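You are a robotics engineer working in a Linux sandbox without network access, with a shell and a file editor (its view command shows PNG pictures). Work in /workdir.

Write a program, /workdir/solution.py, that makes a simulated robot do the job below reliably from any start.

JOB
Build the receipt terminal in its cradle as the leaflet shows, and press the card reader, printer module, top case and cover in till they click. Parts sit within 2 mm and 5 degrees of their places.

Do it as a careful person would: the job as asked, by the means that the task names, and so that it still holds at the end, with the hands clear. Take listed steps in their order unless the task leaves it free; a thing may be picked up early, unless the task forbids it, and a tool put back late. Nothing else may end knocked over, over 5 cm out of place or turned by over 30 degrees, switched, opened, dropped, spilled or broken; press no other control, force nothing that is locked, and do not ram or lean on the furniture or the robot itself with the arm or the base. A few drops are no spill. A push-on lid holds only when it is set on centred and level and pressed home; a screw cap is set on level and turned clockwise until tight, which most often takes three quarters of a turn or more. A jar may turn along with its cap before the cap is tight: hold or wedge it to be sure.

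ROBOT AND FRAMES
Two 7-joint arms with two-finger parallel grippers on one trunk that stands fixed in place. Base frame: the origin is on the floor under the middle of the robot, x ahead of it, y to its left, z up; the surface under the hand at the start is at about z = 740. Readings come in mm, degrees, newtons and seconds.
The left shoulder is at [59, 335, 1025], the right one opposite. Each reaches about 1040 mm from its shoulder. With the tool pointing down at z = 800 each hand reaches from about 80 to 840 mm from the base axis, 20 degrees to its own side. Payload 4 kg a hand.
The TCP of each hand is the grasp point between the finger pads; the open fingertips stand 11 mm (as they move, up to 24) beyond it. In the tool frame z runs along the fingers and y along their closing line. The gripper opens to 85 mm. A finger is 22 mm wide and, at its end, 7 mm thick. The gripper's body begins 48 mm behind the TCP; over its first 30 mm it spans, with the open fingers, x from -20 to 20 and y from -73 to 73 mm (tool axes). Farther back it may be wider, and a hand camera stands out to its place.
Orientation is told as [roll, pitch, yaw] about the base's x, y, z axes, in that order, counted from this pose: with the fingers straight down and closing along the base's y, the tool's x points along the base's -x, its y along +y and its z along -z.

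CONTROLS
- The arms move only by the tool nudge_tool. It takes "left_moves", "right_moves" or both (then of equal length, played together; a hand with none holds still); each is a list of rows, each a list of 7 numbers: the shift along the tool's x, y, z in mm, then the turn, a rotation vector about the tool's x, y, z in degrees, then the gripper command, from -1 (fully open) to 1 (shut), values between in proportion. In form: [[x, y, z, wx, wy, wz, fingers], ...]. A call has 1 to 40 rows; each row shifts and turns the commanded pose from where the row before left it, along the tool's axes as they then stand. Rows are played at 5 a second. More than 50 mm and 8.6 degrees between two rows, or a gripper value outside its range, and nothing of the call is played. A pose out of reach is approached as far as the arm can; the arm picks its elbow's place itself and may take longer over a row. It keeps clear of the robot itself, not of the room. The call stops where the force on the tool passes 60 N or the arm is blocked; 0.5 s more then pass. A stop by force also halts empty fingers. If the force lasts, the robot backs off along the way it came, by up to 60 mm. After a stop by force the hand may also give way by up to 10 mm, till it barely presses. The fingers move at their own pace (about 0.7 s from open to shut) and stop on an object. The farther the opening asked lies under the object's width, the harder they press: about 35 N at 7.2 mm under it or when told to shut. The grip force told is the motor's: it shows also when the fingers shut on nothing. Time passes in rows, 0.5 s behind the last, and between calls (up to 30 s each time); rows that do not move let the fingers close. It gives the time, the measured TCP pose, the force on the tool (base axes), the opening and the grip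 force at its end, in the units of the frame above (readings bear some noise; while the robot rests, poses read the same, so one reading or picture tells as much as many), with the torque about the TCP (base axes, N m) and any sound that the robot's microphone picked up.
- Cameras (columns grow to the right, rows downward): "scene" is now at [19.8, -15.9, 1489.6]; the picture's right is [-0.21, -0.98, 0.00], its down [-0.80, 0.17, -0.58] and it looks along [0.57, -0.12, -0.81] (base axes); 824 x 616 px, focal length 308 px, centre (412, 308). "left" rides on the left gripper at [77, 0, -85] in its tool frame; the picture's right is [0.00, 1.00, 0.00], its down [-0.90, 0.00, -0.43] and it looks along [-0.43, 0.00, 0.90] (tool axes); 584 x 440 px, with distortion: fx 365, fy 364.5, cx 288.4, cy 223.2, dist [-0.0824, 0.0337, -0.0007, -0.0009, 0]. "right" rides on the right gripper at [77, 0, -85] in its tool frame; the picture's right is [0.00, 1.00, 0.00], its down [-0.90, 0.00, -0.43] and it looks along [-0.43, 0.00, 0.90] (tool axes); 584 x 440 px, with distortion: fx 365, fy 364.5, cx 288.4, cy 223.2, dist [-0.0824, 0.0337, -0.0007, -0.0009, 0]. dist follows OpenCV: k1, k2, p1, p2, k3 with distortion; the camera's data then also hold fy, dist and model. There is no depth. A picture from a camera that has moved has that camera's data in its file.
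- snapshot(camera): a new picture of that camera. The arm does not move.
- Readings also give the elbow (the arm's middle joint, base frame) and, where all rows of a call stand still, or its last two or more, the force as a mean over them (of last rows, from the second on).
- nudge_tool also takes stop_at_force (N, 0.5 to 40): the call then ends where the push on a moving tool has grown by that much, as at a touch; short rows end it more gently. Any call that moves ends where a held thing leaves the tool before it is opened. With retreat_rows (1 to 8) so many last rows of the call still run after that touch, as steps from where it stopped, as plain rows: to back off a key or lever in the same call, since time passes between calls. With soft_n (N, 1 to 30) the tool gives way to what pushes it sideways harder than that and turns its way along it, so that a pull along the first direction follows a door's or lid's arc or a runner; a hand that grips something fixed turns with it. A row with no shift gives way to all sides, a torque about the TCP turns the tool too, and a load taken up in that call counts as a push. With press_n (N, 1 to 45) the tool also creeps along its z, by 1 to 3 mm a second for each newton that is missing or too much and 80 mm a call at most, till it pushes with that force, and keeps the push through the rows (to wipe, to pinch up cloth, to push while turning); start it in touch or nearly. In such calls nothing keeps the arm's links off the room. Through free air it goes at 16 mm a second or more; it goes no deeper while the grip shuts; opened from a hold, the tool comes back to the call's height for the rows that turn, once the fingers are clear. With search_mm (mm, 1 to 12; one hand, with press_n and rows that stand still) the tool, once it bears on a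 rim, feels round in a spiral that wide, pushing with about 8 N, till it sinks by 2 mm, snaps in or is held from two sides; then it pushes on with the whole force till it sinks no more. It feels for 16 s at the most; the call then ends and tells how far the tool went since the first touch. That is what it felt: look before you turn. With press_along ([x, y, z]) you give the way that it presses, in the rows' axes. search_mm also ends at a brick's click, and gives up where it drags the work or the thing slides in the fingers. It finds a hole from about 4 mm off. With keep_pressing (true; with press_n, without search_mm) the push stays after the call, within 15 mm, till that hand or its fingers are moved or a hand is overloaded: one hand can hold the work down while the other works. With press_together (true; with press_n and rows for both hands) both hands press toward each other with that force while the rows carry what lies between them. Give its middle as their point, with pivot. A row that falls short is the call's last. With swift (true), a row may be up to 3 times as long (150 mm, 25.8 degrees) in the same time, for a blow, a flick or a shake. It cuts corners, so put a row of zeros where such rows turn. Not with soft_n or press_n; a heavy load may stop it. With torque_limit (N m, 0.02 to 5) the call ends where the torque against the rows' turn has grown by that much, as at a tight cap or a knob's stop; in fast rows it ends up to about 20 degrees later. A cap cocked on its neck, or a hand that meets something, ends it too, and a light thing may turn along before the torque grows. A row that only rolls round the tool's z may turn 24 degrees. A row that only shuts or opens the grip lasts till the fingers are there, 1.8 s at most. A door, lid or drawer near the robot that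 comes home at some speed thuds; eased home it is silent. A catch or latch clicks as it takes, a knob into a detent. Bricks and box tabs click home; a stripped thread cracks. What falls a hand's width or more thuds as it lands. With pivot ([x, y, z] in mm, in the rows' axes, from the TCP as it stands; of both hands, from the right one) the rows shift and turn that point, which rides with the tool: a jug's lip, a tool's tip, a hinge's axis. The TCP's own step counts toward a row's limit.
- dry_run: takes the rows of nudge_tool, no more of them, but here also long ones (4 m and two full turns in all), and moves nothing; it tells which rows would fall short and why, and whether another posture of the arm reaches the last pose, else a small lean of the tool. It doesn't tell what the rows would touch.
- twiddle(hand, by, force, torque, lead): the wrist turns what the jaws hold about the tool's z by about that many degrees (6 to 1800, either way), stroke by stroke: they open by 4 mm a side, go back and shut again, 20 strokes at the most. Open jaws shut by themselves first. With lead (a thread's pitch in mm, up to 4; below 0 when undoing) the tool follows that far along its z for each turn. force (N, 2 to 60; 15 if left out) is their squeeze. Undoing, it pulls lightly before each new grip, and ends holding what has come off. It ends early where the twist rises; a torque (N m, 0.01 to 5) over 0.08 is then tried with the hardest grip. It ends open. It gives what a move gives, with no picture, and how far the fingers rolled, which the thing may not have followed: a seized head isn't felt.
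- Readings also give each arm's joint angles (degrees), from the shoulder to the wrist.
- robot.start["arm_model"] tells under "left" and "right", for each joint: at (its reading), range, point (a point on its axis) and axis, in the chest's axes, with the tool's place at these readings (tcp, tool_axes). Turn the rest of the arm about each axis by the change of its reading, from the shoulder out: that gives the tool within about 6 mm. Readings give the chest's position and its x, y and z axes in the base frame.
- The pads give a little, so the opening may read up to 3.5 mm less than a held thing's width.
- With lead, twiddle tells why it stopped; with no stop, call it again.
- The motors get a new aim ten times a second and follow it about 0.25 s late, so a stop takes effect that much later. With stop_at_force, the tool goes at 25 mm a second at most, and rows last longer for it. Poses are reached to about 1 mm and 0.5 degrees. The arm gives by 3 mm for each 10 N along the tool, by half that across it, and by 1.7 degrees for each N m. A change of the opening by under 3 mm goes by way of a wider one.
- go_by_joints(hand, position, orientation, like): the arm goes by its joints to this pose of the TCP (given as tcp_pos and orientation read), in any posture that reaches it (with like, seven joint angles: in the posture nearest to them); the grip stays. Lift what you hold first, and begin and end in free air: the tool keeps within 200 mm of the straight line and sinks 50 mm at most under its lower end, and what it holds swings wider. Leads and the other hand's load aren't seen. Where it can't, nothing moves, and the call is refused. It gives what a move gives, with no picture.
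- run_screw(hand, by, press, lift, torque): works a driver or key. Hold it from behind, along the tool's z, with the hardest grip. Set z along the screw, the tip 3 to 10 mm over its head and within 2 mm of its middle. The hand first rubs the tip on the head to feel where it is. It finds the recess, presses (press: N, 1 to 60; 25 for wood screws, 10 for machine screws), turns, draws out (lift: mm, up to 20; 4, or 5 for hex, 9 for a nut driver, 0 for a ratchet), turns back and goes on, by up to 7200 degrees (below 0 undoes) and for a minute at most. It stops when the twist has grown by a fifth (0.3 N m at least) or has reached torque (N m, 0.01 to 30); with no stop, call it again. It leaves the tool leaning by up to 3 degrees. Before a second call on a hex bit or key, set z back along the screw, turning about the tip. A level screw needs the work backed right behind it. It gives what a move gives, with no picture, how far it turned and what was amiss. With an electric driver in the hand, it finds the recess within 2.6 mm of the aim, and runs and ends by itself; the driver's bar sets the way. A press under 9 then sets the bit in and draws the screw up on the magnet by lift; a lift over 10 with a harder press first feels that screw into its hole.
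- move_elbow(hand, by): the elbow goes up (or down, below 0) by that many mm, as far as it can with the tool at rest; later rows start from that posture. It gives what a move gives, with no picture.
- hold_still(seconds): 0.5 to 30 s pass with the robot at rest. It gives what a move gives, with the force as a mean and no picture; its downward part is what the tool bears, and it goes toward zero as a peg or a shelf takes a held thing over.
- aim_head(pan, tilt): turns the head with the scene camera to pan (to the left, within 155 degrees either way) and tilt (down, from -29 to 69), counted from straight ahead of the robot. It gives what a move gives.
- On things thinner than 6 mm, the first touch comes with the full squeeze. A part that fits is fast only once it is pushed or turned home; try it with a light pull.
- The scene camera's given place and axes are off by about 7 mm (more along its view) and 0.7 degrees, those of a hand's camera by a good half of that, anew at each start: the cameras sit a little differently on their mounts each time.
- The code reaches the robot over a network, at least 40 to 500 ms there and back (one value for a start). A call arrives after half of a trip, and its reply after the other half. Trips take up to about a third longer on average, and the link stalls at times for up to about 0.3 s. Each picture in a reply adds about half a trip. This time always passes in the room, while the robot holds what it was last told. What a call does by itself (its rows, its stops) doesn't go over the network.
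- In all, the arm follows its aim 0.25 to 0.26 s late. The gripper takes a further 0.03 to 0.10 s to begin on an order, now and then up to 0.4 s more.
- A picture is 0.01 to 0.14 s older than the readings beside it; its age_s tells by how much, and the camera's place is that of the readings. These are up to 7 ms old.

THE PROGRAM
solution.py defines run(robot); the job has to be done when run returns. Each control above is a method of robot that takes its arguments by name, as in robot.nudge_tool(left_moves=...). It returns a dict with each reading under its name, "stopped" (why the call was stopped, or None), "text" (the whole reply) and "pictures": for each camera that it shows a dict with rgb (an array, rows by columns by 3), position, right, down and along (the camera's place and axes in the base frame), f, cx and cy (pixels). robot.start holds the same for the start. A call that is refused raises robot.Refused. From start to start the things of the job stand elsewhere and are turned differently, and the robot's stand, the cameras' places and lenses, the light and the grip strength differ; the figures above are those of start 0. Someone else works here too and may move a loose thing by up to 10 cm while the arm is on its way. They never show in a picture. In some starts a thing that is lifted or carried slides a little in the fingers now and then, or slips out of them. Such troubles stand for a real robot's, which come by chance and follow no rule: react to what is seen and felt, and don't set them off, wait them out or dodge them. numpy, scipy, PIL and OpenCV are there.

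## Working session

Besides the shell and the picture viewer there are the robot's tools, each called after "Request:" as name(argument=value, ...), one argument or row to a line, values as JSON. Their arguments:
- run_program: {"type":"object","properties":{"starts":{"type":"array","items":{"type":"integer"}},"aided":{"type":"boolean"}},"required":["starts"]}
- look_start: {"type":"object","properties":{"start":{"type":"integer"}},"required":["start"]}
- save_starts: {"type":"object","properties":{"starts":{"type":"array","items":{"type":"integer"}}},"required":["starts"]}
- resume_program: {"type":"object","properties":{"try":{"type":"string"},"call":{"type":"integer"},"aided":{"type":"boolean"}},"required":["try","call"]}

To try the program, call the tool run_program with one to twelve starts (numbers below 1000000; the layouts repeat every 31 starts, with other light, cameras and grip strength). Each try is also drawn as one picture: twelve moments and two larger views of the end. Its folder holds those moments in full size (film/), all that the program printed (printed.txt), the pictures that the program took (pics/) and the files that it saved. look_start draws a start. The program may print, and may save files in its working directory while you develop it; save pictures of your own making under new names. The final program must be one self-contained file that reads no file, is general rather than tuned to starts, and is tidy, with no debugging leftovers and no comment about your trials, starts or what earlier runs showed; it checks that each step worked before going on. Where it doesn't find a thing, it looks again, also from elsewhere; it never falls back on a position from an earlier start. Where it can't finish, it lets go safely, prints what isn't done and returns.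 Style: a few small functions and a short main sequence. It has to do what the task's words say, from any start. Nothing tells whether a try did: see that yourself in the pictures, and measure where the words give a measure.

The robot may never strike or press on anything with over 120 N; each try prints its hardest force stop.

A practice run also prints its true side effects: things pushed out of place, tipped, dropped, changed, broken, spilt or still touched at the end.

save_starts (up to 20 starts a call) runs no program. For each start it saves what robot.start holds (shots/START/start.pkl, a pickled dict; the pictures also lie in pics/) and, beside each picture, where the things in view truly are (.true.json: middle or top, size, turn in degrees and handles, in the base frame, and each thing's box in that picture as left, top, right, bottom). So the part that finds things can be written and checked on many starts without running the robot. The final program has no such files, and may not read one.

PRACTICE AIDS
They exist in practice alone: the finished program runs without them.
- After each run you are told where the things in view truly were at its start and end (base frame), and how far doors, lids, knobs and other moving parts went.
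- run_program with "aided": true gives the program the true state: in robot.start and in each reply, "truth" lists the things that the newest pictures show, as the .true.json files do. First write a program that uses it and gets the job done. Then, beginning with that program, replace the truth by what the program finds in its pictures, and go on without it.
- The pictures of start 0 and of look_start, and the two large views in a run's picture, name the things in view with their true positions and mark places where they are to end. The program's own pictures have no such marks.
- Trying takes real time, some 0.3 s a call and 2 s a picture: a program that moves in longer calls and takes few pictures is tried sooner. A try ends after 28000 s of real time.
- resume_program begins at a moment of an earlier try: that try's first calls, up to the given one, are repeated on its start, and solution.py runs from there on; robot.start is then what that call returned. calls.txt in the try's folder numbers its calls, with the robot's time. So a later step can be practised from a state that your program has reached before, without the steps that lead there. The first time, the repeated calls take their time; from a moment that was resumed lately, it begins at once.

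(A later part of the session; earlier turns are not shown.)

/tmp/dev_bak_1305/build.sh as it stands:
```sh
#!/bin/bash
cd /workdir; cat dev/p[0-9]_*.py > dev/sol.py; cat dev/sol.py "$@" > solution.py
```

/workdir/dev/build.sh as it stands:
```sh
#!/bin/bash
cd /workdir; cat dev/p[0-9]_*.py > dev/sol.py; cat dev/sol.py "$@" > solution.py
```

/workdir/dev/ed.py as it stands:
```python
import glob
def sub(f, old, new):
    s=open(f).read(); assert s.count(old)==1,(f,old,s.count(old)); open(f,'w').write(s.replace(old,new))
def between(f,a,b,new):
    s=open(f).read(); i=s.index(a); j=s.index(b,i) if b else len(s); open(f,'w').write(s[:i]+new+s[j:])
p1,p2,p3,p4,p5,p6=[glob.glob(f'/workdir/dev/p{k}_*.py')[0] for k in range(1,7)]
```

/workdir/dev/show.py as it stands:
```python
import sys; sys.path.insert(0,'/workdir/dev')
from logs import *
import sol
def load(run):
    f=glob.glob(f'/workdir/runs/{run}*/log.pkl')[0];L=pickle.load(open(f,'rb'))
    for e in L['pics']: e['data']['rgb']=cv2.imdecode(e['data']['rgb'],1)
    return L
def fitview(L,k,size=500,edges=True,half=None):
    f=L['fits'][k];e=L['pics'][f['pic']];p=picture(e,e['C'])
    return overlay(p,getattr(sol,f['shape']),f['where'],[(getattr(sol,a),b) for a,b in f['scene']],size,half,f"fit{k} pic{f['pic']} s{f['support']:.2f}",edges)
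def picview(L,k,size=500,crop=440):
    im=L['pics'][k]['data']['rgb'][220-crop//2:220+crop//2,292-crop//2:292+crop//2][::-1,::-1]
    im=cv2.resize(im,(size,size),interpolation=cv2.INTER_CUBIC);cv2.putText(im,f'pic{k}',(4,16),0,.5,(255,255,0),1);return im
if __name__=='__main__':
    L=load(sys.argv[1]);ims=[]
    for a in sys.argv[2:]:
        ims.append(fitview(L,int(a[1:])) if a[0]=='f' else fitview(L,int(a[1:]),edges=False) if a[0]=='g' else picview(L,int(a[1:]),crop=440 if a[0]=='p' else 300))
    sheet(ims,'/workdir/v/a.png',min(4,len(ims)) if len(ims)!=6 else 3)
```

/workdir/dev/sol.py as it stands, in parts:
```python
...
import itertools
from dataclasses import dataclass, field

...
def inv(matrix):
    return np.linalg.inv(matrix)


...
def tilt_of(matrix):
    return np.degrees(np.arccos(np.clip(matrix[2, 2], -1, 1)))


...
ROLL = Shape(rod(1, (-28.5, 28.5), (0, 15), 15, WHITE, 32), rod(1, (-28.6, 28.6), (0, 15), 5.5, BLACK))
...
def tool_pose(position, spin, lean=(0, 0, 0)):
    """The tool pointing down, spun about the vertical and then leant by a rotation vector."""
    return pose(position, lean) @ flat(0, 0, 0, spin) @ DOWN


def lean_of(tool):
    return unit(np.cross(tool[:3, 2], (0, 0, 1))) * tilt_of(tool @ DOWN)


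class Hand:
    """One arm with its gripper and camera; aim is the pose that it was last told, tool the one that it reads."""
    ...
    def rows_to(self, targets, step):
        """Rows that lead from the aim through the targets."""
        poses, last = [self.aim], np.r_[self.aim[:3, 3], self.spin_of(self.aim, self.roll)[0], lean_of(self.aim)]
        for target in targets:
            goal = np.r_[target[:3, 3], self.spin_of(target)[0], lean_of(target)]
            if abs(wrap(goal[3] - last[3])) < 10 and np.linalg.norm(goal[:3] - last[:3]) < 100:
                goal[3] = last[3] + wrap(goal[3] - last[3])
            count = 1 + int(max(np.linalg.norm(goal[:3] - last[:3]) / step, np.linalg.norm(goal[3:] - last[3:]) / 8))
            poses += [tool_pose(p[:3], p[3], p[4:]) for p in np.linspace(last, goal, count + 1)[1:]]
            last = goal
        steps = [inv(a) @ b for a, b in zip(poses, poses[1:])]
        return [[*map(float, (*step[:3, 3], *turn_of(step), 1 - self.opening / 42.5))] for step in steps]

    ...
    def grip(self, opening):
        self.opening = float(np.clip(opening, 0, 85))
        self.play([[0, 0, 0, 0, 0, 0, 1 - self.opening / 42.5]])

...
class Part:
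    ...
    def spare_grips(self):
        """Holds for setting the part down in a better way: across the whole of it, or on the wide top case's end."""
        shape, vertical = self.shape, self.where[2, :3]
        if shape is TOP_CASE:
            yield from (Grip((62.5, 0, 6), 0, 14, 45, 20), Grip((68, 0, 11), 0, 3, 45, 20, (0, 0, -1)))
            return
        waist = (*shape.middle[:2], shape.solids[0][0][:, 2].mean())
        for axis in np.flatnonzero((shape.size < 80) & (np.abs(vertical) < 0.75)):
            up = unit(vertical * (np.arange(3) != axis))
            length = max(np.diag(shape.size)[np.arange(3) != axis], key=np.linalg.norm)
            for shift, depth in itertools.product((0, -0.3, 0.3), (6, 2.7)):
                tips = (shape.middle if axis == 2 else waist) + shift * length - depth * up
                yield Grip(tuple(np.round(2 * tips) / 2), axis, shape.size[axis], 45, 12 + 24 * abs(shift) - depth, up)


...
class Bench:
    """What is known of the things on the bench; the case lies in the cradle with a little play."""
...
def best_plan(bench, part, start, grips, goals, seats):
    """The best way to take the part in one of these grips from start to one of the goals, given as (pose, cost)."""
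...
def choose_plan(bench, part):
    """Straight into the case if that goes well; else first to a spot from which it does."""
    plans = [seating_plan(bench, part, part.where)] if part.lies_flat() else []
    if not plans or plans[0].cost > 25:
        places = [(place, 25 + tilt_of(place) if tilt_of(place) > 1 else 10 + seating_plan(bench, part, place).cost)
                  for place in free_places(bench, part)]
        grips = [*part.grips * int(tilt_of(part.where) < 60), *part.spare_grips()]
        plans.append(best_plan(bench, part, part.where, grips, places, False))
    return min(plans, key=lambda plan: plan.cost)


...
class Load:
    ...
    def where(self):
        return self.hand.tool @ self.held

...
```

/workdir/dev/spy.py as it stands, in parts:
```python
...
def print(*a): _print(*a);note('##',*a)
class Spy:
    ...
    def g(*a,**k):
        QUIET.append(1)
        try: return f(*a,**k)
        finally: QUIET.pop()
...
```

View /workdir/v/a.png

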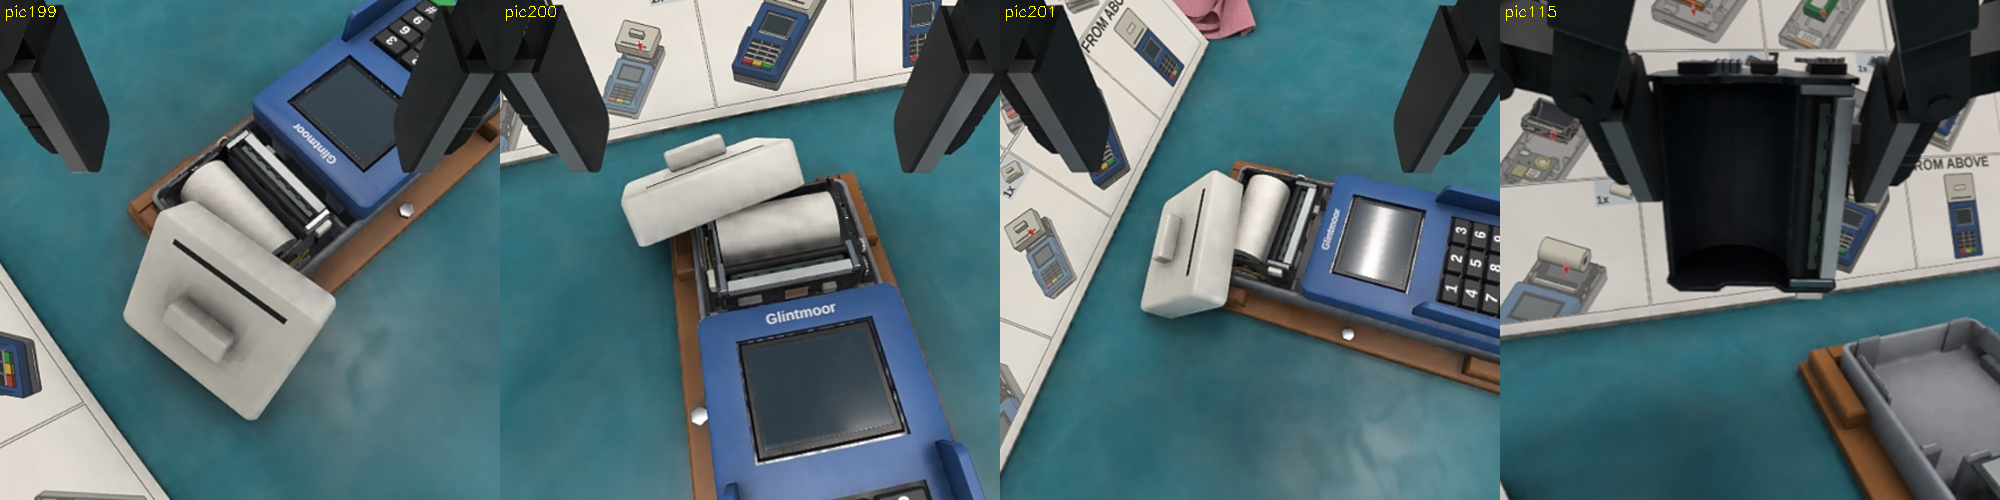

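```bash
cd /workdir; PYTHONPATH=dev python - <<'E'
from ed import *
sub(p3,'''            count = 1 + int(max(np.linalg.norm(goal[:3] - last[:3]) / step, np.linalg.norm(goal[3:] - last[3:]) / 8))
''','''            shift, spin, lean = map(np.linalg.norm, np.split(goal - last, (3, 4)))
            count = 1 + int(max(shift / step, (spin + lean) / 8.4))
''')
sub(p1,'import dataclass, field','import dataclass, field, replace')
sub(p5,'''        """Holds for setting the part down in a better way: across the whole of it, or on the wide top case's end."""
        shape, vertical = self.shape, self.where[2, :3]
''','''        """Holds for setting the part down in a better way: as usual, across all of it, or on the top case's end."""
        shape, vertical = self.shape, self.where[2, :3]
        if tilt_of(self.where) < 75:
            yield from (*self.grips, *(replace(grip, lean=48, cost=grip.cost + 30) for grip in self.grips))
''')
sub(p5,'''        grips = [*part.grips * int(tilt_of(part.where) < 60), *part.spare_grips()]
        plans.append(best_plan(bench, part, part.where, grips, places, False))
''','''        plans.append(best_plan(bench, part, part.where, part.spare_grips(), places, False))
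''')
E
bash dev/build.sh
cat > dev/t_cover.py <<'E'
import sys; sys.path.insert(0,'/workdir/dev')
from show import *
from sol import *
import pickle,importlib.util
from multiprocessing import Pool
sol.note=lambda *a:None;sol.shove=lambda *a,**k:None
class R: start=pickle.load(open(sorted(glob.glob('/workdir/shots/*/start.pkl'))[0],'rb'))
rng=np.random.default_rng(0);h=Hand(R,'left');worst=0
def rnd():
    a=rng.uniform(0,7);return tool_pose(rng.uniform((400,0,800),(700,300,900)),rng.uniform(0,360),rng.uniform(0,56)*np.array([np.cos(a),np.sin(a),0]))
for _ in range(400):
    h.aim=rnd();worst=max(worst,np.linalg.norm(np.array(h.rows_to([rnd()],40))[:,3:6],axis=1).max())
print('worst row turn',round(worst,2))
N={id(v):k for k,v in vars(sol).items() if isinstance(v,Shape)}
def job(run):
    L=pickle.load(open(f'/workdir/runs/{run}/log.pkl','rb'));out=[]
    for k,f in enumerate(L['askew']):
        if f['merit']<.55: continue
        sc=dict(f['scene']);sc[f['shape']]=f['where'];b=Bench(R);b.cradle,b.case=sc['NEST'],sc['CASE'];b.fixtures=[(getattr(sol,n),sc[n]) for n in ('BOARD_REST','ROLL_REST') if n in sc]
        for p in b.parts: p.where=sc[N[id(p.shape)]]
        p=next(p for p in b.parts if N[id(p.shape)]==f['shape'])
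        if p.shape is ROLL: continue
        t=time.time();P=choose_plan(b,p)
        if P.cost>110 or P.grip.lean==48: out.append(f"{run} {k} {p.name} {(inv(b.cradle)@p.where)[:3,3].round()} tilt {tilt_of(p.where):.0f} cost {P.cost:.0f} {P.grip and (np.round(P.grip.tips).tolist(),int(P.grip.axis),P.grip.lean)} {P.grip and lean_of(p.where@P.tool).round()} {time.time()-t:.0f}s")
    return out
if __name__=='__main__':
    for o in Pool(2).map(job,[g.split('/')[-2] for g in sorted(glob.glob(f'/workdir/runs/{sys.argv[1]}*/log.pkl'))]): print('\n'.join(o))
E
OMP_NUM_THREADS=1 python dev/t_cover.py 044
```

```text
worst row turn 8.29
044_start143 0 card reader [-72.   2.  15.] tilt 8 cost 179 ([-0.0, -0.0, 2.0], 0, 45) [-23.  -5.   0.] 4s
044_start143 1 card reader [-71.   2.  15.] tilt 8 cost 165 ([-0.0, -0.0, 2.0], 0, 45) [-23.  -5.   0.] 4s
044_start144 0 card reader [-60. -11.  32.] tilt 148 cost 164 ([-2.0, 0.0, 8.0], 1, 45) [  0. -16.   0.] 5s
044_start145 0 card reader [-76.  -4.  30.] tilt 156 cost 181 ([-0.0, 11.0, 8.0], 0, 45) [28. 26. -0.] 4s
044_start145 12 cover [106.  29.  23.] tilt 41 cost inf None None 1s
044_start146 0 card reader [-39.  11.  28.] tilt 179 cost 193 ([-0.0, -12.0, 8.0], 0, 45) [ 32. -19.   0.] 4s
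044_start147 2 main board [-33.  64.  16.] tilt 35 cost inf None None 0s
044_start148 0 card reader [-79.  -8.  29.] tilt 152 cost 267 ([-0.0, -2.0, 8.0], 0, 45) [  8. -44.   0.] 3s
044_start148 2 battery [-8. -8. 39.] tilt 122 cost 112 ([0.0, -9.0, 10.0], 0, 45) [22. -5.  0.] 4s
044_start148 10 cover [112.  -0.  24.] tilt 41 cost 682 ([2.0, -26.0, 18.0], 2, 45) [ 26. -46.   0.] 4s
044_start148 11 cover [103.  56.  23.] tilt 40 cost inf None None 0s
```

```bash
cd /workdir; ls; ls dev; wc -l dev/p*.py; cat dev/final.sh; cat dev/build.sh; diff <(cat /tmp/dev_bak_1305/p[1-6]*.py) <(cat dev/p[1-6]*.py) | head -300
```

```text
dev
pics
runs
shots
solution.py
start0
v
addcase.py
ba.py
ba18.pkl
base.py
build.sh
cam.py
cases.py
data18.py
drop.py
drop_roll.py
ed.py
edges18.py
final.sh
fit18.py
intr18.py
joint18.pkl
joint18.py
lint.py
list.py
logs.py
mkres.py
mkresume.py
mont.py
nopush.py
offroll.py
old
p1_geometry.py
p2_vision.py
p3_motion.py
p4_find.py
p5_work.py
p6_handle.py
resume.py
show.py
showlog.py
sol.py
spy.py
sum.sh
t_aided.py
t_askew.py
t_blue.py
t_board.py
t_cover.py
t_detect.py
t_fine.py
t_hand.py
t_ncc.py
t_parts.py
t_plan.py
t_recheck.py
t_rest.py
t_rough.py
t_seeds.py
t_shove.py
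t_survey.py
t_top.py
upset.py
viz.py
x_draw.py
x_grip.py
x_lean.py
x_side.py
  254 dev/p1_geometry.py
  255 dev/p2_vision.py
  167 dev/p3_motion.py
  238 dev/p4_find.py
  355 dev/p5_work.py
  359 dev/p6_handle.py
 1628 total
#!/bin/bash
cd /workdir; cat dev/p[0-9]_*.py | grep -v '^ *note(' > ${1:-solution.py}
#!/bin/bash
cd /workdir; cat dev/p[0-9]_*.py > dev/sol.py; cat dev/sol.py "$@" > solution.py
11c11
< from dataclasses import dataclass, field
---
> from dataclasses import dataclass, field, replace
167c167
< RED, YELLOW, GREEN, BLUE = (215, 70, 60), (225, 195, 60), (60, 160, 85), (66, 106, 175)
---
> RED, YELLOW, GREEN, BLUE = (215, 70, 60), (225, 195, 60), (60, 160, 85), (74, 118, 192)
169c169
< CHARCOAL, SHADOW, SHEEN = (66, 66, 69), (25, 40, 60), (70, 105, 112)
---
> CHARCOAL, SHEEN = (66, 66, 69), (70, 105, 112)
189c189,190
< BOARD_REST = Shape(box((-25, 25), (-18, 18), (-14, 0), BLACK))
---
> BOARD_REST = Shape(
>     box((-50, 50), (-20, 20), (-14, -11), CHARCOAL), *mirrored(0, box((38, 44), (-20, 20), (-11, 0), CHARCOAL)))
242a244
> SKIRT = np.array(((-3, 0), (-1, 0), (0, 2), (0, 13.7), (-0.75, 15.45), (-2.5, 16.2), (-3, 16.2)))
244,247c246,248
<     *mirrored(0, box((62, 69.5), (-43, 43), (0, 16.2), BLUE, bevel=2.5), box((61.6, 62), (-36, 36), (0, 14), SHADOW)),
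<     *(box(x, (-30, 30), (14, 16.2), BLUE) for x in ((-65, -59.9), (-4.7, 10), (55.4, 65))),
<     *mirrored(1, box((-69.5, 69.5), (36, 43), (0, 16.2), BLUE, bevel=2.5), box((-65, 65), (28, 39), (14, 16.2), BLUE),
<               box((-62, 62), (35.6, 36), (0, 14), SHADOW),
---
>     *mirrored(0, prism(1, (-41, 41), SKIRT + (69.5, 0), BLUE)),
>     *(box(x, (-30, 30), (14, 16.2), BLUE) for x in ((-67, -59.9), (-4.7, 10), (55.4, 67))),
>     *mirrored(1, prism(0, (-67.5, 67.5), SKIRT + (43, 0), BLUE), box((-67, 67), (28, 40.5), (14, 16.2), BLUE),
580c581,582
<             count = 1 + int(max(np.linalg.norm(goal[:3] - last[:3]) / step, np.linalg.norm(goal[3:] - last[3:]) / 8))
---
>             shift, spin, lean = map(np.linalg.norm, np.split(goal - last, (3, 4)))
>             count = 1 + int(max(shift / step, (spin + lean) / 8.4))
962c964
<         """Holds across the whole part as it lies now, for setting it down in a better way."""
---
>         """Holds for setting the part down in a better way: as usual, across all of it, or on the top case's end."""
963a966,970
>         if tilt_of(self.where) < 75:
>             yield from (*self.grips, *(replace(grip, lean=48, cost=grip.cost + 30) for grip in self.grips))
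>         if shape is TOP_CASE:
>             yield from (Grip((62.5, 0, 6), 0, 14, 45, 20), Grip((68, 0, 11), 0, 3, 45, 20, (0, 0, -1)))
>             return
1261,1262c1268
<         grips = [*part.grips * int(tilt_of(part.where) < 60), *part.spare_grips()]
<         plans.append(best_plan(bench, part, part.where, grips, places, False))
---
>         plans.append(best_plan(bench, part, part.where, part.spare_grips(), places, False))
1355c1361
<     part.missed.pop()
---
>     part.missed.clear()
1380,1382c1386,1389
<     """Where no grip fits, rake the part toward the robot."""
<     shape, options = part.shape, []
<     middle, corners = apply(part.where, shape.middle), apply(part.where, shape.corners)
---
>     """Where no grip fits well, rake the part by its foot toward the robot; tells whether the hand has room to."""
>     points, fixed = apply(part.where, part.shape.points), [(CRADLE, bench.cradle), *bench.fixtures]
>     things, options, lowest = bench.scene(part.shape)[1:] + bench.backdrop(), [], part.shape.lowest(part.where)
>     foot = np.r_[points[points[:, 2] < lowest + 8, :2].mean(0), lowest + 2]
1385,1396c1392,1406
<         behind = np.r_[(middle + way * np.min((corners - middle) @ way))[:2], corners[:, 2].min() + 2]
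<         cost, *stroke = shove_plan(bench, behind, heading, 55, bench.scene()[1:])
<         room = min(other.clearance(apply(inv(where) @ pose(length * way) @ part.where, shape.points))
<                    for other, where in bench.scene(shape)[1:] + bench.backdrop() for length in (25, 50, 75))
<         distance = np.linalg.norm(middle + 60 * way - stroke[0].shoulder)
<         options.append((cost + distance / 2 + 5 * max(12 - room, 0), stroke, way))
<     cost, stroke, way = min(options, key=lambda option: option[0])
<     if cost == np.inf:
<         raise Stuck(f"the {part.name} is out of reach")
<     note("## shove", round(cost), way.round(2), lean_of(stroke[1]).round())
<     shove(bench, *stroke, force=18)
<     part.where = pose(60 * way) @ part.where
---
>         stages = np.outer((25, 50, 75), way)
>         passed = [(shape, pose(-stage) @ where) for shape, where in fixed for stage in stages]
>         behind = foot + way * np.min((points - foot) @ way)
>         cost, hand, tool, shift = shove_plan(bench, behind, heading, 55, bench.scene()[1:] + passed)
>         if cost < 100 and NEST.clearance(apply(inv(bench.cradle), foot + stages)) > 0:
>             room = [min(shape.clearance(apply(inv(where), points + stage)) for shape, where in things)
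>                     for stage in stages]
>             cost += np.linalg.norm(foot + 60 * way - hand.shoulder) / 2 - 4 * np.clip(room, -3, 12).sum()
>             options.append((cost, hand, tool, shift))
>     if options:
>         _, hand, tool, shift = min(options, key=lambda option: option[0])
>         note("## shove", round(_), shift.round(), lean_of(tool).round(), len(options))
>         shove(bench, hand, tool, shift, force=18)
>         part.where, part.missed = pose(60 * unit(shift)) @ part.where, []
>     return bool(options)
1562,1564c1572,1573
<         if plan.cost == np.inf:
<             note("## draw near", part.name)
<             draw_near(bench, part)
---
>         cramped = plan.cost + 120 * len(part.missed) > 260 and part.shape.lowest(part.where) < BENCH_HEIGHT + 3
>         if (cramped or plan.cost == np.inf) and draw_near(bench, part):
1565a1575,1576
>         if plan.cost == np.inf:
>             raise Stuck(f"the {part.name} is out of reach")
1589c1600
<     for count in range(12):
---
>     for count in range(16):
```

```bash
cd /workdir; cat dev/p1_geometry.py dev/p3_motion.py
```

```text
"""Build the receipt terminal in its cradle.

Every part is known as a few convex solids. The hand cameras are calibrated on the cradle, the parts are
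found by colour and measured by their edges, on the bench, in the fingers and in the case.
Units are mm, degrees and newtons. A pose is a 4 x 4 matrix. The axes of a part are those of the finished
terminal: x from the card slot to the printer, y to the left, z up from the part's underside.
"""
import contextlib
import functools
import itertools
from dataclasses import dataclass, field, replace

import cv2
import numpy as np
from scipy.fft import irfft2, rfft2
from scipy.ndimage import gaussian_filter1d
from scipy.optimize import least_squares
from scipy.spatial import ConvexHull
from scipy.spatial.transform import Rotation

# ---------------------------------------------------------------- poses


def pose(shift=(0, 0, 0), turn=(0, 0, 0)):
    """The pose with this shift and this rotation vector."""
    matrix = np.eye(4)
    matrix[:3, :3] = Rotation.from_rotvec(np.array(turn, float), degrees=True).as_matrix()
    matrix[:3, 3] = shift
    return matrix


def flat(x, y, z, yaw=0.0):
    return pose((x, y, z), (0, 0, yaw))


def bearing(yaw):
    return flat(0, 0, 0, yaw)[:3, 0]


def raised(matrix, by):
    return flat(0, 0, by) @ matrix


def inv(matrix):
    return np.linalg.inv(matrix)


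def apply(matrix, points):
    return np.asarray(points, float) @ matrix[:3, :3].T + matrix[:3, 3]


def turn_of(matrix):
    return Rotation.from_matrix(matrix[:3, :3]).as_rotvec(degrees=True)


def yaw_of(matrix):
    return np.degrees(np.arctan2(matrix[1, 0], matrix[0, 0]))


def tilt_of(matrix):
    return np.degrees(np.arccos(np.clip(matrix[2, 2], -1, 1)))


def wrap(angle):
    return (angle + 180) % 360 - 180


def gap(a, b):
    """Distance and angle between two poses."""
    return np.linalg.norm(a[:3, 3] - b[:3, 3]), np.linalg.norm(turn_of(inv(a) @ b))


def unit(vectors):
    return vectors / (np.linalg.norm(vectors, axis=-1, keepdims=True) + 1e-9)


# ---------------------------------------------------------------- shapes


def box(x, y, z, colour, bevel=0.0):
    """A box between these bounds, as (corners, colour); a bevel rounds its edges."""
    corners = np.array(list(itertools.product(x, y, z)), float)
    if bevel:
        inward = np.sign(corners.mean(0) - corners) * bevel
        steps = [(0, 1, 1), (1, 0, 1), (1, 1, 0), (.3, .3, 1), (.3, 1, .3), (1, .3, .3)]
        corners = np.vstack([corners + inward * step for step in steps])
    return corners, colour


def prism(axis, span, outline, colour):
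    """A convex outline drawn out along one of the axes; the outline gives the other two coordinates."""
    return np.vstack([np.insert(np.array(outline, float), axis, end, axis=1) for end in span]), colour


def rod(axis, span, middle, radius, colour, sides=12):
    angles = np.arange(sides) * 2 * np.pi / sides
    return prism(axis, span, np.add(middle, np.multiply(radius, np.c_[np.cos(angles), np.sin(angles)])), colour)


def mirrored(axis, *solids):
    """The solids and their mirror images along this axis."""
    flip = np.where(np.arange(3) == axis, -1, 1)
    return [*solids, *((corners * flip, colour) for corners, colour in solids)]


class Shape:
    """Convex solids, with their face planes, points sampled along their edges, and the usual height of their top."""

    def __init__(self, *solids):
        self.solids, self.starts = solids, []
        planes, colours, samples = [], [], []
        for corners, colour in solids:
            hull = ConvexHull(corners)
            faces = np.unique(hull.equations.round(4) + 0.0, axis=0)
            self.starts.append(len(planes))
            planes.extend(faces)
            colours.append(colour)
            samples.extend(self.edge_samples(hull))
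        self.planes, self.colours = np.array(planes), np.array(colours, float)
        self.points, self.tangents, self.left, self.right = np.transpose(samples, (1, 0, 2))
        self.corners = np.vstack([corners for corners, _ in solids])
        self.low, self.high = self.corners.min(0), self.corners.max(0)
        self.middle, self.size = (self.low + self.high) / 2, self.high - self.low
        above = np.stack(np.meshgrid(*np.linspace(self.low, self.high, 20).T[:2], 1000), -1).reshape(-1, 3)
        depth = self.cast(above, np.tile((0, 0, -1.0), (len(above), 1)))[0]
        self.top = 1000 - np.percentile(depth[depth < np.inf], 35)

    @staticmethod
    def edge_samples(hull, spacing=2.5):
        for face, (triangle, neighbours) in enumerate(zip(hull.simplices, hull.neighbors)):
            for k, other in enumerate(neighbours):
                left, right = hull.equations[face, :3], hull.equations[other, :3]
                if other > face and left @ right < 0.9999:
                    a, b = hull.points[np.delete(triangle, k)]
                    count = int(np.linalg.norm(b - a) / spacing + 0.3)
                    for i in range(count):
                        yield a + (b - a) * (i + 0.75) / (count + 0.5), unit(b - a), left, right

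    def cast(self, origins, directions):
        """Depth, solid and face normal where each ray first meets the shape (depth inf for a miss)."""
        slope = directions @ self.planes[:, :3].T
        slope[slope == 0] = 1e-9
        depth = -(origins @ self.planes[:, :3].T + self.planes[:, 3]) / slope
        entering = np.where(slope < 0, depth, -np.inf)
        enter = np.maximum.reduceat(entering, self.starts, axis=1)
        leave = np.minimum.reduceat(np.where(slope > 0, depth, np.inf), self.starts, axis=1)
        enter[(enter > leave) | (enter < 0)] = np.inf
        nearest = enter.min(1)
        face = (entering == nearest[:, None]).argmax(1)
        return nearest, enter.argmin(1), self.planes[face, :3]

    def lowest(self, where):
        return apply(where, self.corners)[:, 2].min()

    def laid(self, turn):
        """The pose in which the shape, turned by this rotation vector, stands on the ground over the origin."""
        turned = pose(turn=turn) @ pose(-self.middle)
        return raised(turned, -self.lowest(turned))

    def clearance(self, points):
        """About how far the nearest of these points stays outside the shape."""
        return np.maximum.reduceat(points @ self.planes[:, :3].T + self.planes[:, 3], self.starts, axis=1).min()


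TEAL, BROWN, GREY, LIGHT = (62, 132, 140), (160, 102, 60), (135, 137, 140), (170, 172, 175)
WHITE, STEEL, BLACK, GLASS = (235, 232, 222), (195, 196, 198), (38, 38, 42), (72, 86, 98)
RED, YELLOW, GREEN, BLUE = (215, 70, 60), (225, 195, 60), (60, 160, 85), (74, 118, 192)
ORANGE, OLIVE, LAMINATE, HOLE = (225, 145, 65), (140, 130, 50), (62, 78, 72), (50, 70, 72)
CHARCOAL, SHEEN = (66, 66, 69), (70, 105, 112)

BENCH = Shape(box((-390, 600), (-1000, 1000), (-10, 0), TEAL))
LEAFLET = Shape(prism(1, (-210, 210), ((198, 0), (324, 266), (390, 0)), WHITE))
WALL = Shape(box((393, 400), (-500, 500), (0, 300), LIGHT))
NEST = Shape(
    box((-120, 120), (-57.9, 57.9), (0, 7.8), BROWN),
    *mirrored(1, *mirrored(0, box((70, 115.8), (44.4, 54), (8, 18.5), BROWN),
                           box((106.5, 115.8), (31.5, 44.4), (8, 18.5), BROWN))))
CASE = Shape(
    box((-103, 103), (-41, 41), (8, 11), GREY),
    *mirrored(0, box((102.5, 104.8), (-39, 39), (10, 30), LIGHT)),
    *(box((x - 1, x + 1), (-12, 12), (11, 16.5), GREY) for x in (-51.6, 19.7)),
    *mirrored(1, box((-102, 102), (40.4, 43), (10, 30), LIGHT),
              *(box((x - 5, x + 5), (24, 28.5), (11, 30), LIGHT) for x in (-68, -3)),
              *(box((x - 5, x + 5), (28.5, 40.2), (11, 34.7), LIGHT) for x in (-68, -3)),
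              *(rod(2, (34.7, 42), (x, 34), 1.6, LIGHT, 6) for x in (-68, -3)),
              box((-99.3, -95.8), (23, 28), (11, 30), LIGHT), box((-43, 13), (19.7, 22), (11, 16.5), GREY),
              box((27.8, 30.4), (17, 28), (11, 34), LIGHT), box((38.5, 42), (30, 39.5), (11, 30), LIGHT)))
CRADLE = Shape(*NEST.solids, *CASE.solids)
BOARD_REST = Shape(
    box((-50, 50), (-20, 20), (-14, -11), CHARCOAL), *mirrored(0, box((38, 44), (-20, 20), (-11, 0), CHARCOAL)))
ROLL_REST = Shape(box((-17, 17), (-25, 25), (0, 4), CHARCOAL), *mirrored(0, box((11, 15), (-25, 25), (4, 9), CHARCOAL)))
READER = Shape(
    box((-8, 13), (-20, 20), (0.4, 9.5), GREY),
    box((-7.7, 13), (-20, 20), (9.5, 9.7), STEEL),
    box((13, 14), (-20, 20), (0.4, 9.5), BLACK),
    box((-14, 14), (-20, 20), (0, 0.4), CHARCOAL),
    box((-14, -8), (-20, 20), (0.4, 9.7), ORANGE),
    box((-14.1, -14), (-17, 17), (4.3, 5.8), BLACK))
BATTERY = Shape(
    box((-34, 34), (-19, 19), (0, 18), GREEN, bevel=4),
    box((-22.1, 22.1), (-12.1, 12.1), (18, 18.2), WHITE),
    box((-16, -6.5), (-8.7, 8.7), (18.2, 18.3), GREY))
BOARD = Shape(
    box((-63, 63), (-28, 28), (0, 3), LAMINATE),
    box((-51.8, -8), (-22.8, 14.8), (3, 6), STEEL),
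    box((-2.5, 10), (-22, 0), (3, 5), STEEL),
    box((16.4, 32.5), (-18, -1), (3, 7), WHITE),
    box((12.5, 34), (2.5, 20), (3, 5), OLIVE),
    box((-55.5, -46.5), (19.5, 26.5), (3, 6), STEEL),
    box((53, 62), (14.5, 26.5), (3, 5), STEEL),
    box((-62, -56), (-24, 23), (3, 6), BLACK),
    rod(2, (3, 6.4), (49.5, -12), 11, YELLOW),
    rod(2, (6.4, 6.5), (49.5, -12), 6, STEEL))
PRINTER = Shape(
    box((-26, -7.7), (-31, 31), (11, 26.8), BLACK),
    box((26.5, 28.8), (-31, 31), (16, 26.8), BLACK),
    prism(1, (-31, 31), ((-11, 11), (-7, 11), (3, 3.5), (14, 3.5), (14, 1), (-7, 1)), BLACK),
    prism(1, (-31, 31), ((14, 1), (14, 3.5), (26.5, 16), (28.8, 16), (23.5, 5.5)), BLACK),
    box((-25.7, -20.8), (-28, 28), (26.8, 31.3), STEEL),
    *mirrored(1, box((-25, -11.5), (28.7, 31), (29.5, 31.5), GREY),
              box((-24.5, -14.5), (33, 35.5), (12, 23), BLACK), box((12, 22), (33, 35.5), (18, 26.5), BLACK),
              prism(1, (31, 33), ((-26.5, 11), (-26.5, 28.5), (-24, 31.5), (-9.5, 31.5), (-6.5, 28), (-9, 11)), BLACK),
              prism(1, (31, 33), ((-12, 11), (-9, 28), (29.4, 28), (29.4, 16), (24, 5), (15, 0), (-9, 0)), BLACK),
              prism(1, (31, 33), ((10, 28), (12.5, 31.5), (24.5, 31.5), (28.5, 28)), BLACK)),
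    box((-22, -13.5), (33, 36), (25, 31), WHITE),
    rod(1, (33, 34.2), (6, 13.3), (11, 7.3), YELLOW),
    rod(1, (-37, -35.5), (-20, 18), 4.8, WHITE),
    rod(1, (-36, -33), (-13, 25.7), 3.6, WHITE),
    box((-29.5, -26), (-20.5, -14), (19.5, 25), WHITE),
    box((-26.8, -26), (-7.5, 3.3), (15, 24), BROWN),
    box((-27.5, -26), (14, 25), (16.5, 24), STEEL))
KEYPAD = Shape(
    box((-30, 30), (-38, 38), (0, 4.2), WHITE),
    *mirrored(1, rod(2, (4.2, 4.3), (0, 34), 2.4, HOLE, 6)),
    box((-15, 25.7), (-26.6, 26.6), (4.2, 13), BLACK),
    box((-25, -15), (-26, 26), (4.2, 11), BLACK),
    *(box((-25.7, -16.3), (y - 8.2, y + 8.2), (4.2, 13), colour)
      for y, colour in ((18.4, RED), (0, YELLOW), (-18.4, GREEN))))
DISPLAY = Shape(
    box((-28, 28), (-38, 38), (0, 5.1), STEEL),
    *mirrored(1, rod(2, (5.1, 5.2), (0, 34), 2.4, HOLE, 6)),
    box((-21.6, 21.6), (-26.8, 26.8), (5.1, 9.5), BLACK),
    box((-18.5, 18.5), (-23.9, 23.9), (9.5, 10), GLASS))
SKIRT = np.array(((-3, 0), (-1, 0), (0, 2), (0, 13.7), (-0.75, 15.45), (-2.5, 16.2), (-3, 16.2)))
TOP_CASE = Shape(
    *mirrored(0, prism(1, (-41, 41), SKIRT + (69.5, 0), BLUE)),
    *(box(x, (-30, 30), (14, 16.2), BLUE) for x in ((-67, -59.9), (-4.7, 10), (55.4, 67))),
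    *mirrored(1, prism(0, (-67.5, 67.5), SKIRT + (43, 0), BLUE), box((-67, 67), (28, 40.5), (14, 16.2), BLUE),
              prism(1, (35, 39), ((-55, 16), (-37, 31.2), (4, 31.2), (6, 16)), BLUE)))
ROLL = Shape(rod(1, (-28.5, 28.5), (0, 15), 15, WHITE, 32), rod(1, (-28.6, 28.6), (0, 15), 5.5, BLACK))
COVER = Shape(
    box((-35.5, 35.5), (-43, 43), (0, 24.6), WHITE, bevel=3),
    box((-27.2, -24.2), (-30, 30), (24.6, 24.7), BLACK),
    box((-6, 6), (-16, 16), (24.6, 35), WHITE, bevel=1.5))


# ---------------------------------------------------------------- moving

DOWN = np.diag([-1.0, 1, -1, 1])
CAMERA = np.array([[0, -0.9026, -0.4305, 77], [1, 0, 0, 0], [0, -0.4305, 0.9026, -85], [0, 0, 0, 1]])
WRIST, ARM_REACH = 309.5, 718
POSTURE = [-18, 12, 0, 109, 0, 58, 158]


class Trouble(Exception):
    """A step did not work, and may be tried again."""


class Stuck(Exception):
    """The job cannot go on."""


def tool_pose(position, spin, lean=(0, 0, 0)):
    """The tool pointing down, spun about the vertical and then leant by a rotation vector."""
    return pose(position, lean) @ flat(0, 0, 0, spin) @ DOWN


def lean_of(tool):
    return unit(np.cross(tool[:3, 2], (0, 0, 1))) * tilt_of(tool @ DOWN)


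class Hand:
    """One arm with its gripper and camera; aim is the pose that it was last told, tool the one that it reads."""

    def __init__(self, robot, side):
        self.robot, self.side, self.sign = robot, side, 1 if side == "left" else -1
        self.shoulder = np.array([59, 335 * self.sign, 1025])
        self.opening, self.correction, self.clicks, self.load = 85, np.eye(4), 0, None
        self.read(robot.start)
        self.aim = self.tool

    def read(self, reply):
        turn = Rotation.from_euler("xyz", reply[self.side + "_orientation"], degrees=True).as_rotvec(degrees=True)
        self.tool = pose(reply[self.side + "_tcp_pos"], turn) @ DOWN
        self.width, self.roll = reply[self.side + "_grip_width"], reply[self.side + "_joint angles"][6]
        self.reply = reply
        self.listen(reply)

    def listen(self, reply):
        """Count the catches that take, less those that let go."""
        heard = str(reply.get("heard"))
        self.clicks += heard.count("snap") - heard.count("pop")

    def stretch(self, tool):
        """From the shoulder to the wrist."""
        return apply(tool, (0, 0, -WRIST)) - self.shoulder

    def spin_of(self, tool, roll=0):
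        """The tool's spin, counted as the last joint has to follow it, and that joint's angle (near roll)."""
        stretch = self.stretch(tool)
        middle = np.degrees(np.arctan2(stretch[1], stretch[0])) + self.sign * (175 - roll)
        beyond = wrap(yaw_of(pose(turn=-lean_of(tool)) @ tool @ DOWN) - middle)
        return middle + beyond, roll - self.sign * beyond

    def reaches(self, tool):
        stretch = self.stretch(tool)
        return 330 < np.linalg.norm(stretch) < ARM_REACH and stretch[0] > 150 and abs(self.spin_of(tool)[1]) < 173

    def rows_to(self, targets, step):
        """Rows that lead from the aim through the targets."""
        poses, last = [self.aim], np.r_[self.aim[:3, 3], self.spin_of(self.aim, self.roll)[0], lean_of(self.aim)]
        for target in targets:
            goal = np.r_[target[:3, 3], self.spin_of(target)[0], lean_of(target)]
            if abs(wrap(goal[3] - last[3])) < 10 and np.linalg.norm(goal[:3] - last[:3]) < 100:
                goal[3] = last[3] + wrap(goal[3] - last[3])
            shift, spin, lean = map(np.linalg.norm, np.split(goal - last, (3, 4)))
            count = 1 + int(max(shift / step, (spin + lean) / 8.4))
            poses += [tool_pose(p[:3], p[3], p[4:]) for p in np.linspace(last, goal, count + 1)[1:]]
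            last = goal
        steps = [inv(a) @ b for a, b in zip(poses, poses[1:])]
        return [[*map(float, (*step[:3, 3], *turn_of(step), 1 - self.opening / 42.5))] for step in steps]

    def play(self, rows, **options):
        """Play the rows; tells whether they ran to their end."""
        for first in range(0, len(rows), 40):
            self.read(self.robot.nudge_tool(**{self.side + "_moves": rows[first:first + 40]}, **options))
            if self.load and "left the tool" in str(self.reply["stopped"]):
                raise Trouble(f"the {self.load.part.name} has slipped out")
            if self.reply["stopped"]:
                return False
        return True

    def move(self, *targets, step=40):
        """Go through free air."""
        for _ in range(2):
            done = self.play(self.rows_to(targets, step))
            miss, turn = gap(self.tool, targets[-1])
            if done and miss < 3 and turn < 1.5:
                self.aim = targets[-1]
                return
            self.aim, targets = self.tool, targets[-1:]
            if not done and "left the tool" not in self.reply["stopped"]:
                break
        if miss > 6 or turn > 3:
            raise Trouble(f"the {self.side} hand did not get to its place ({self.reply['stopped']})")

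    def creep(self, target, force=5, step=2):
        """Go slowly until something pushes back with this force; tells whether something did."""
        done = self.play(self.rows_to([target], step), stop_at_force=force)
        self.aim = target if done else self.tool
        return not done

    def settle(self):
        self.read(self.robot.hold_still(seconds=0.5))

    def trim(self, target, within):
        """Close in on a near target; each move misses by a little, and the shorter it is the less."""
        for _ in range(4):
            near = np.all(np.abs(self.tool[:3, 3] - target[:3, 3]) < (within, within, 0.6))
            if near and gap(self.tool, target)[1] < 1 or np.linalg.norm(self.reply[self.side + "_force"]) > 6:
                break
            self.aim = self.tool
            self.move(target, step=5)
        self.aim = self.tool

    def push(self, depth):
        """Aim this far below where the tool stands, then ease off; the arm's give makes about 1.5 N of each mm."""
        self.aim = self.tool
        self.play(self.rows_to([raised(self.aim, -by) for by in (depth, depth, 2)], 2.5))
        self.aim = self.tool

    def grip(self, opening):
        self.opening = float(np.clip(opening, 0, 85))
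        self.play([[0, 0, 0, 0, 0, 0, 1 - self.opening / 42.5]])

    def holds_something(self):
        return self.width > self.opening + 1.5

    def look(self):
        self.settle()
        reply = self.robot.snapshot(camera=self.side)
        self.listen(reply)
        data, self.aim = dict(reply["pictures"][self.side], position=(self.tool @ CAMERA)[:3, 3]), self.tool
        return Picture(data, self.correction, [(finger_shape(self.width), self.tool)])

    def viewpoint(self, point, distance, roll=140):
        """A pose, as upright as the arm's reach allows, from which the camera faces this point."""
        away = unit((point - self.shoulder) * (1, 1, 0))
        spin = np.degrees(np.arctan2(away[1], away[0])) + self.sign * (175 - roll)
        for lean in range(0, 50, 3):
            tool = tool_pose((0, 0, 0), spin, lean * np.cross(away, (0, 0, 1)))
            tool[:3, 3] = point - apply(tool @ CAMERA, (0, 0, distance))
            if np.linalg.norm(self.stretch(tool)) < ARM_REACH - 10:
                break
        return tool

    def unwind(self):
        """Go by the joints to the hand's own side, into a posture that leaves every joint room to turn."""
        for x, y, z in ((400, 440, 980), (380, 340, 1050), (480, 400, 1000)):
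            with contextlib.suppress(self.robot.Refused):
                self.read(self.robot.go_by_joints(hand=self.side, position=[x, y * self.sign, z],
                                                  orientation=[0, 0, 40 * self.sign], like=POSTURE))
                self.aim = self.tool
                return

    def park(self):
        """Rise and stand by at the hand's own side."""
        spin = self.sign * np.clip(self.sign * self.spin_of(self.aim, self.roll)[0], 40, 320)
        aside = tool_pose((400, 440 * self.sign, 960), spin)
        if gap(self.aim, aside)[0] > 10:
            self.move(raised(self.aim, max(0, 850 - self.aim[2, 3])), aside)
```

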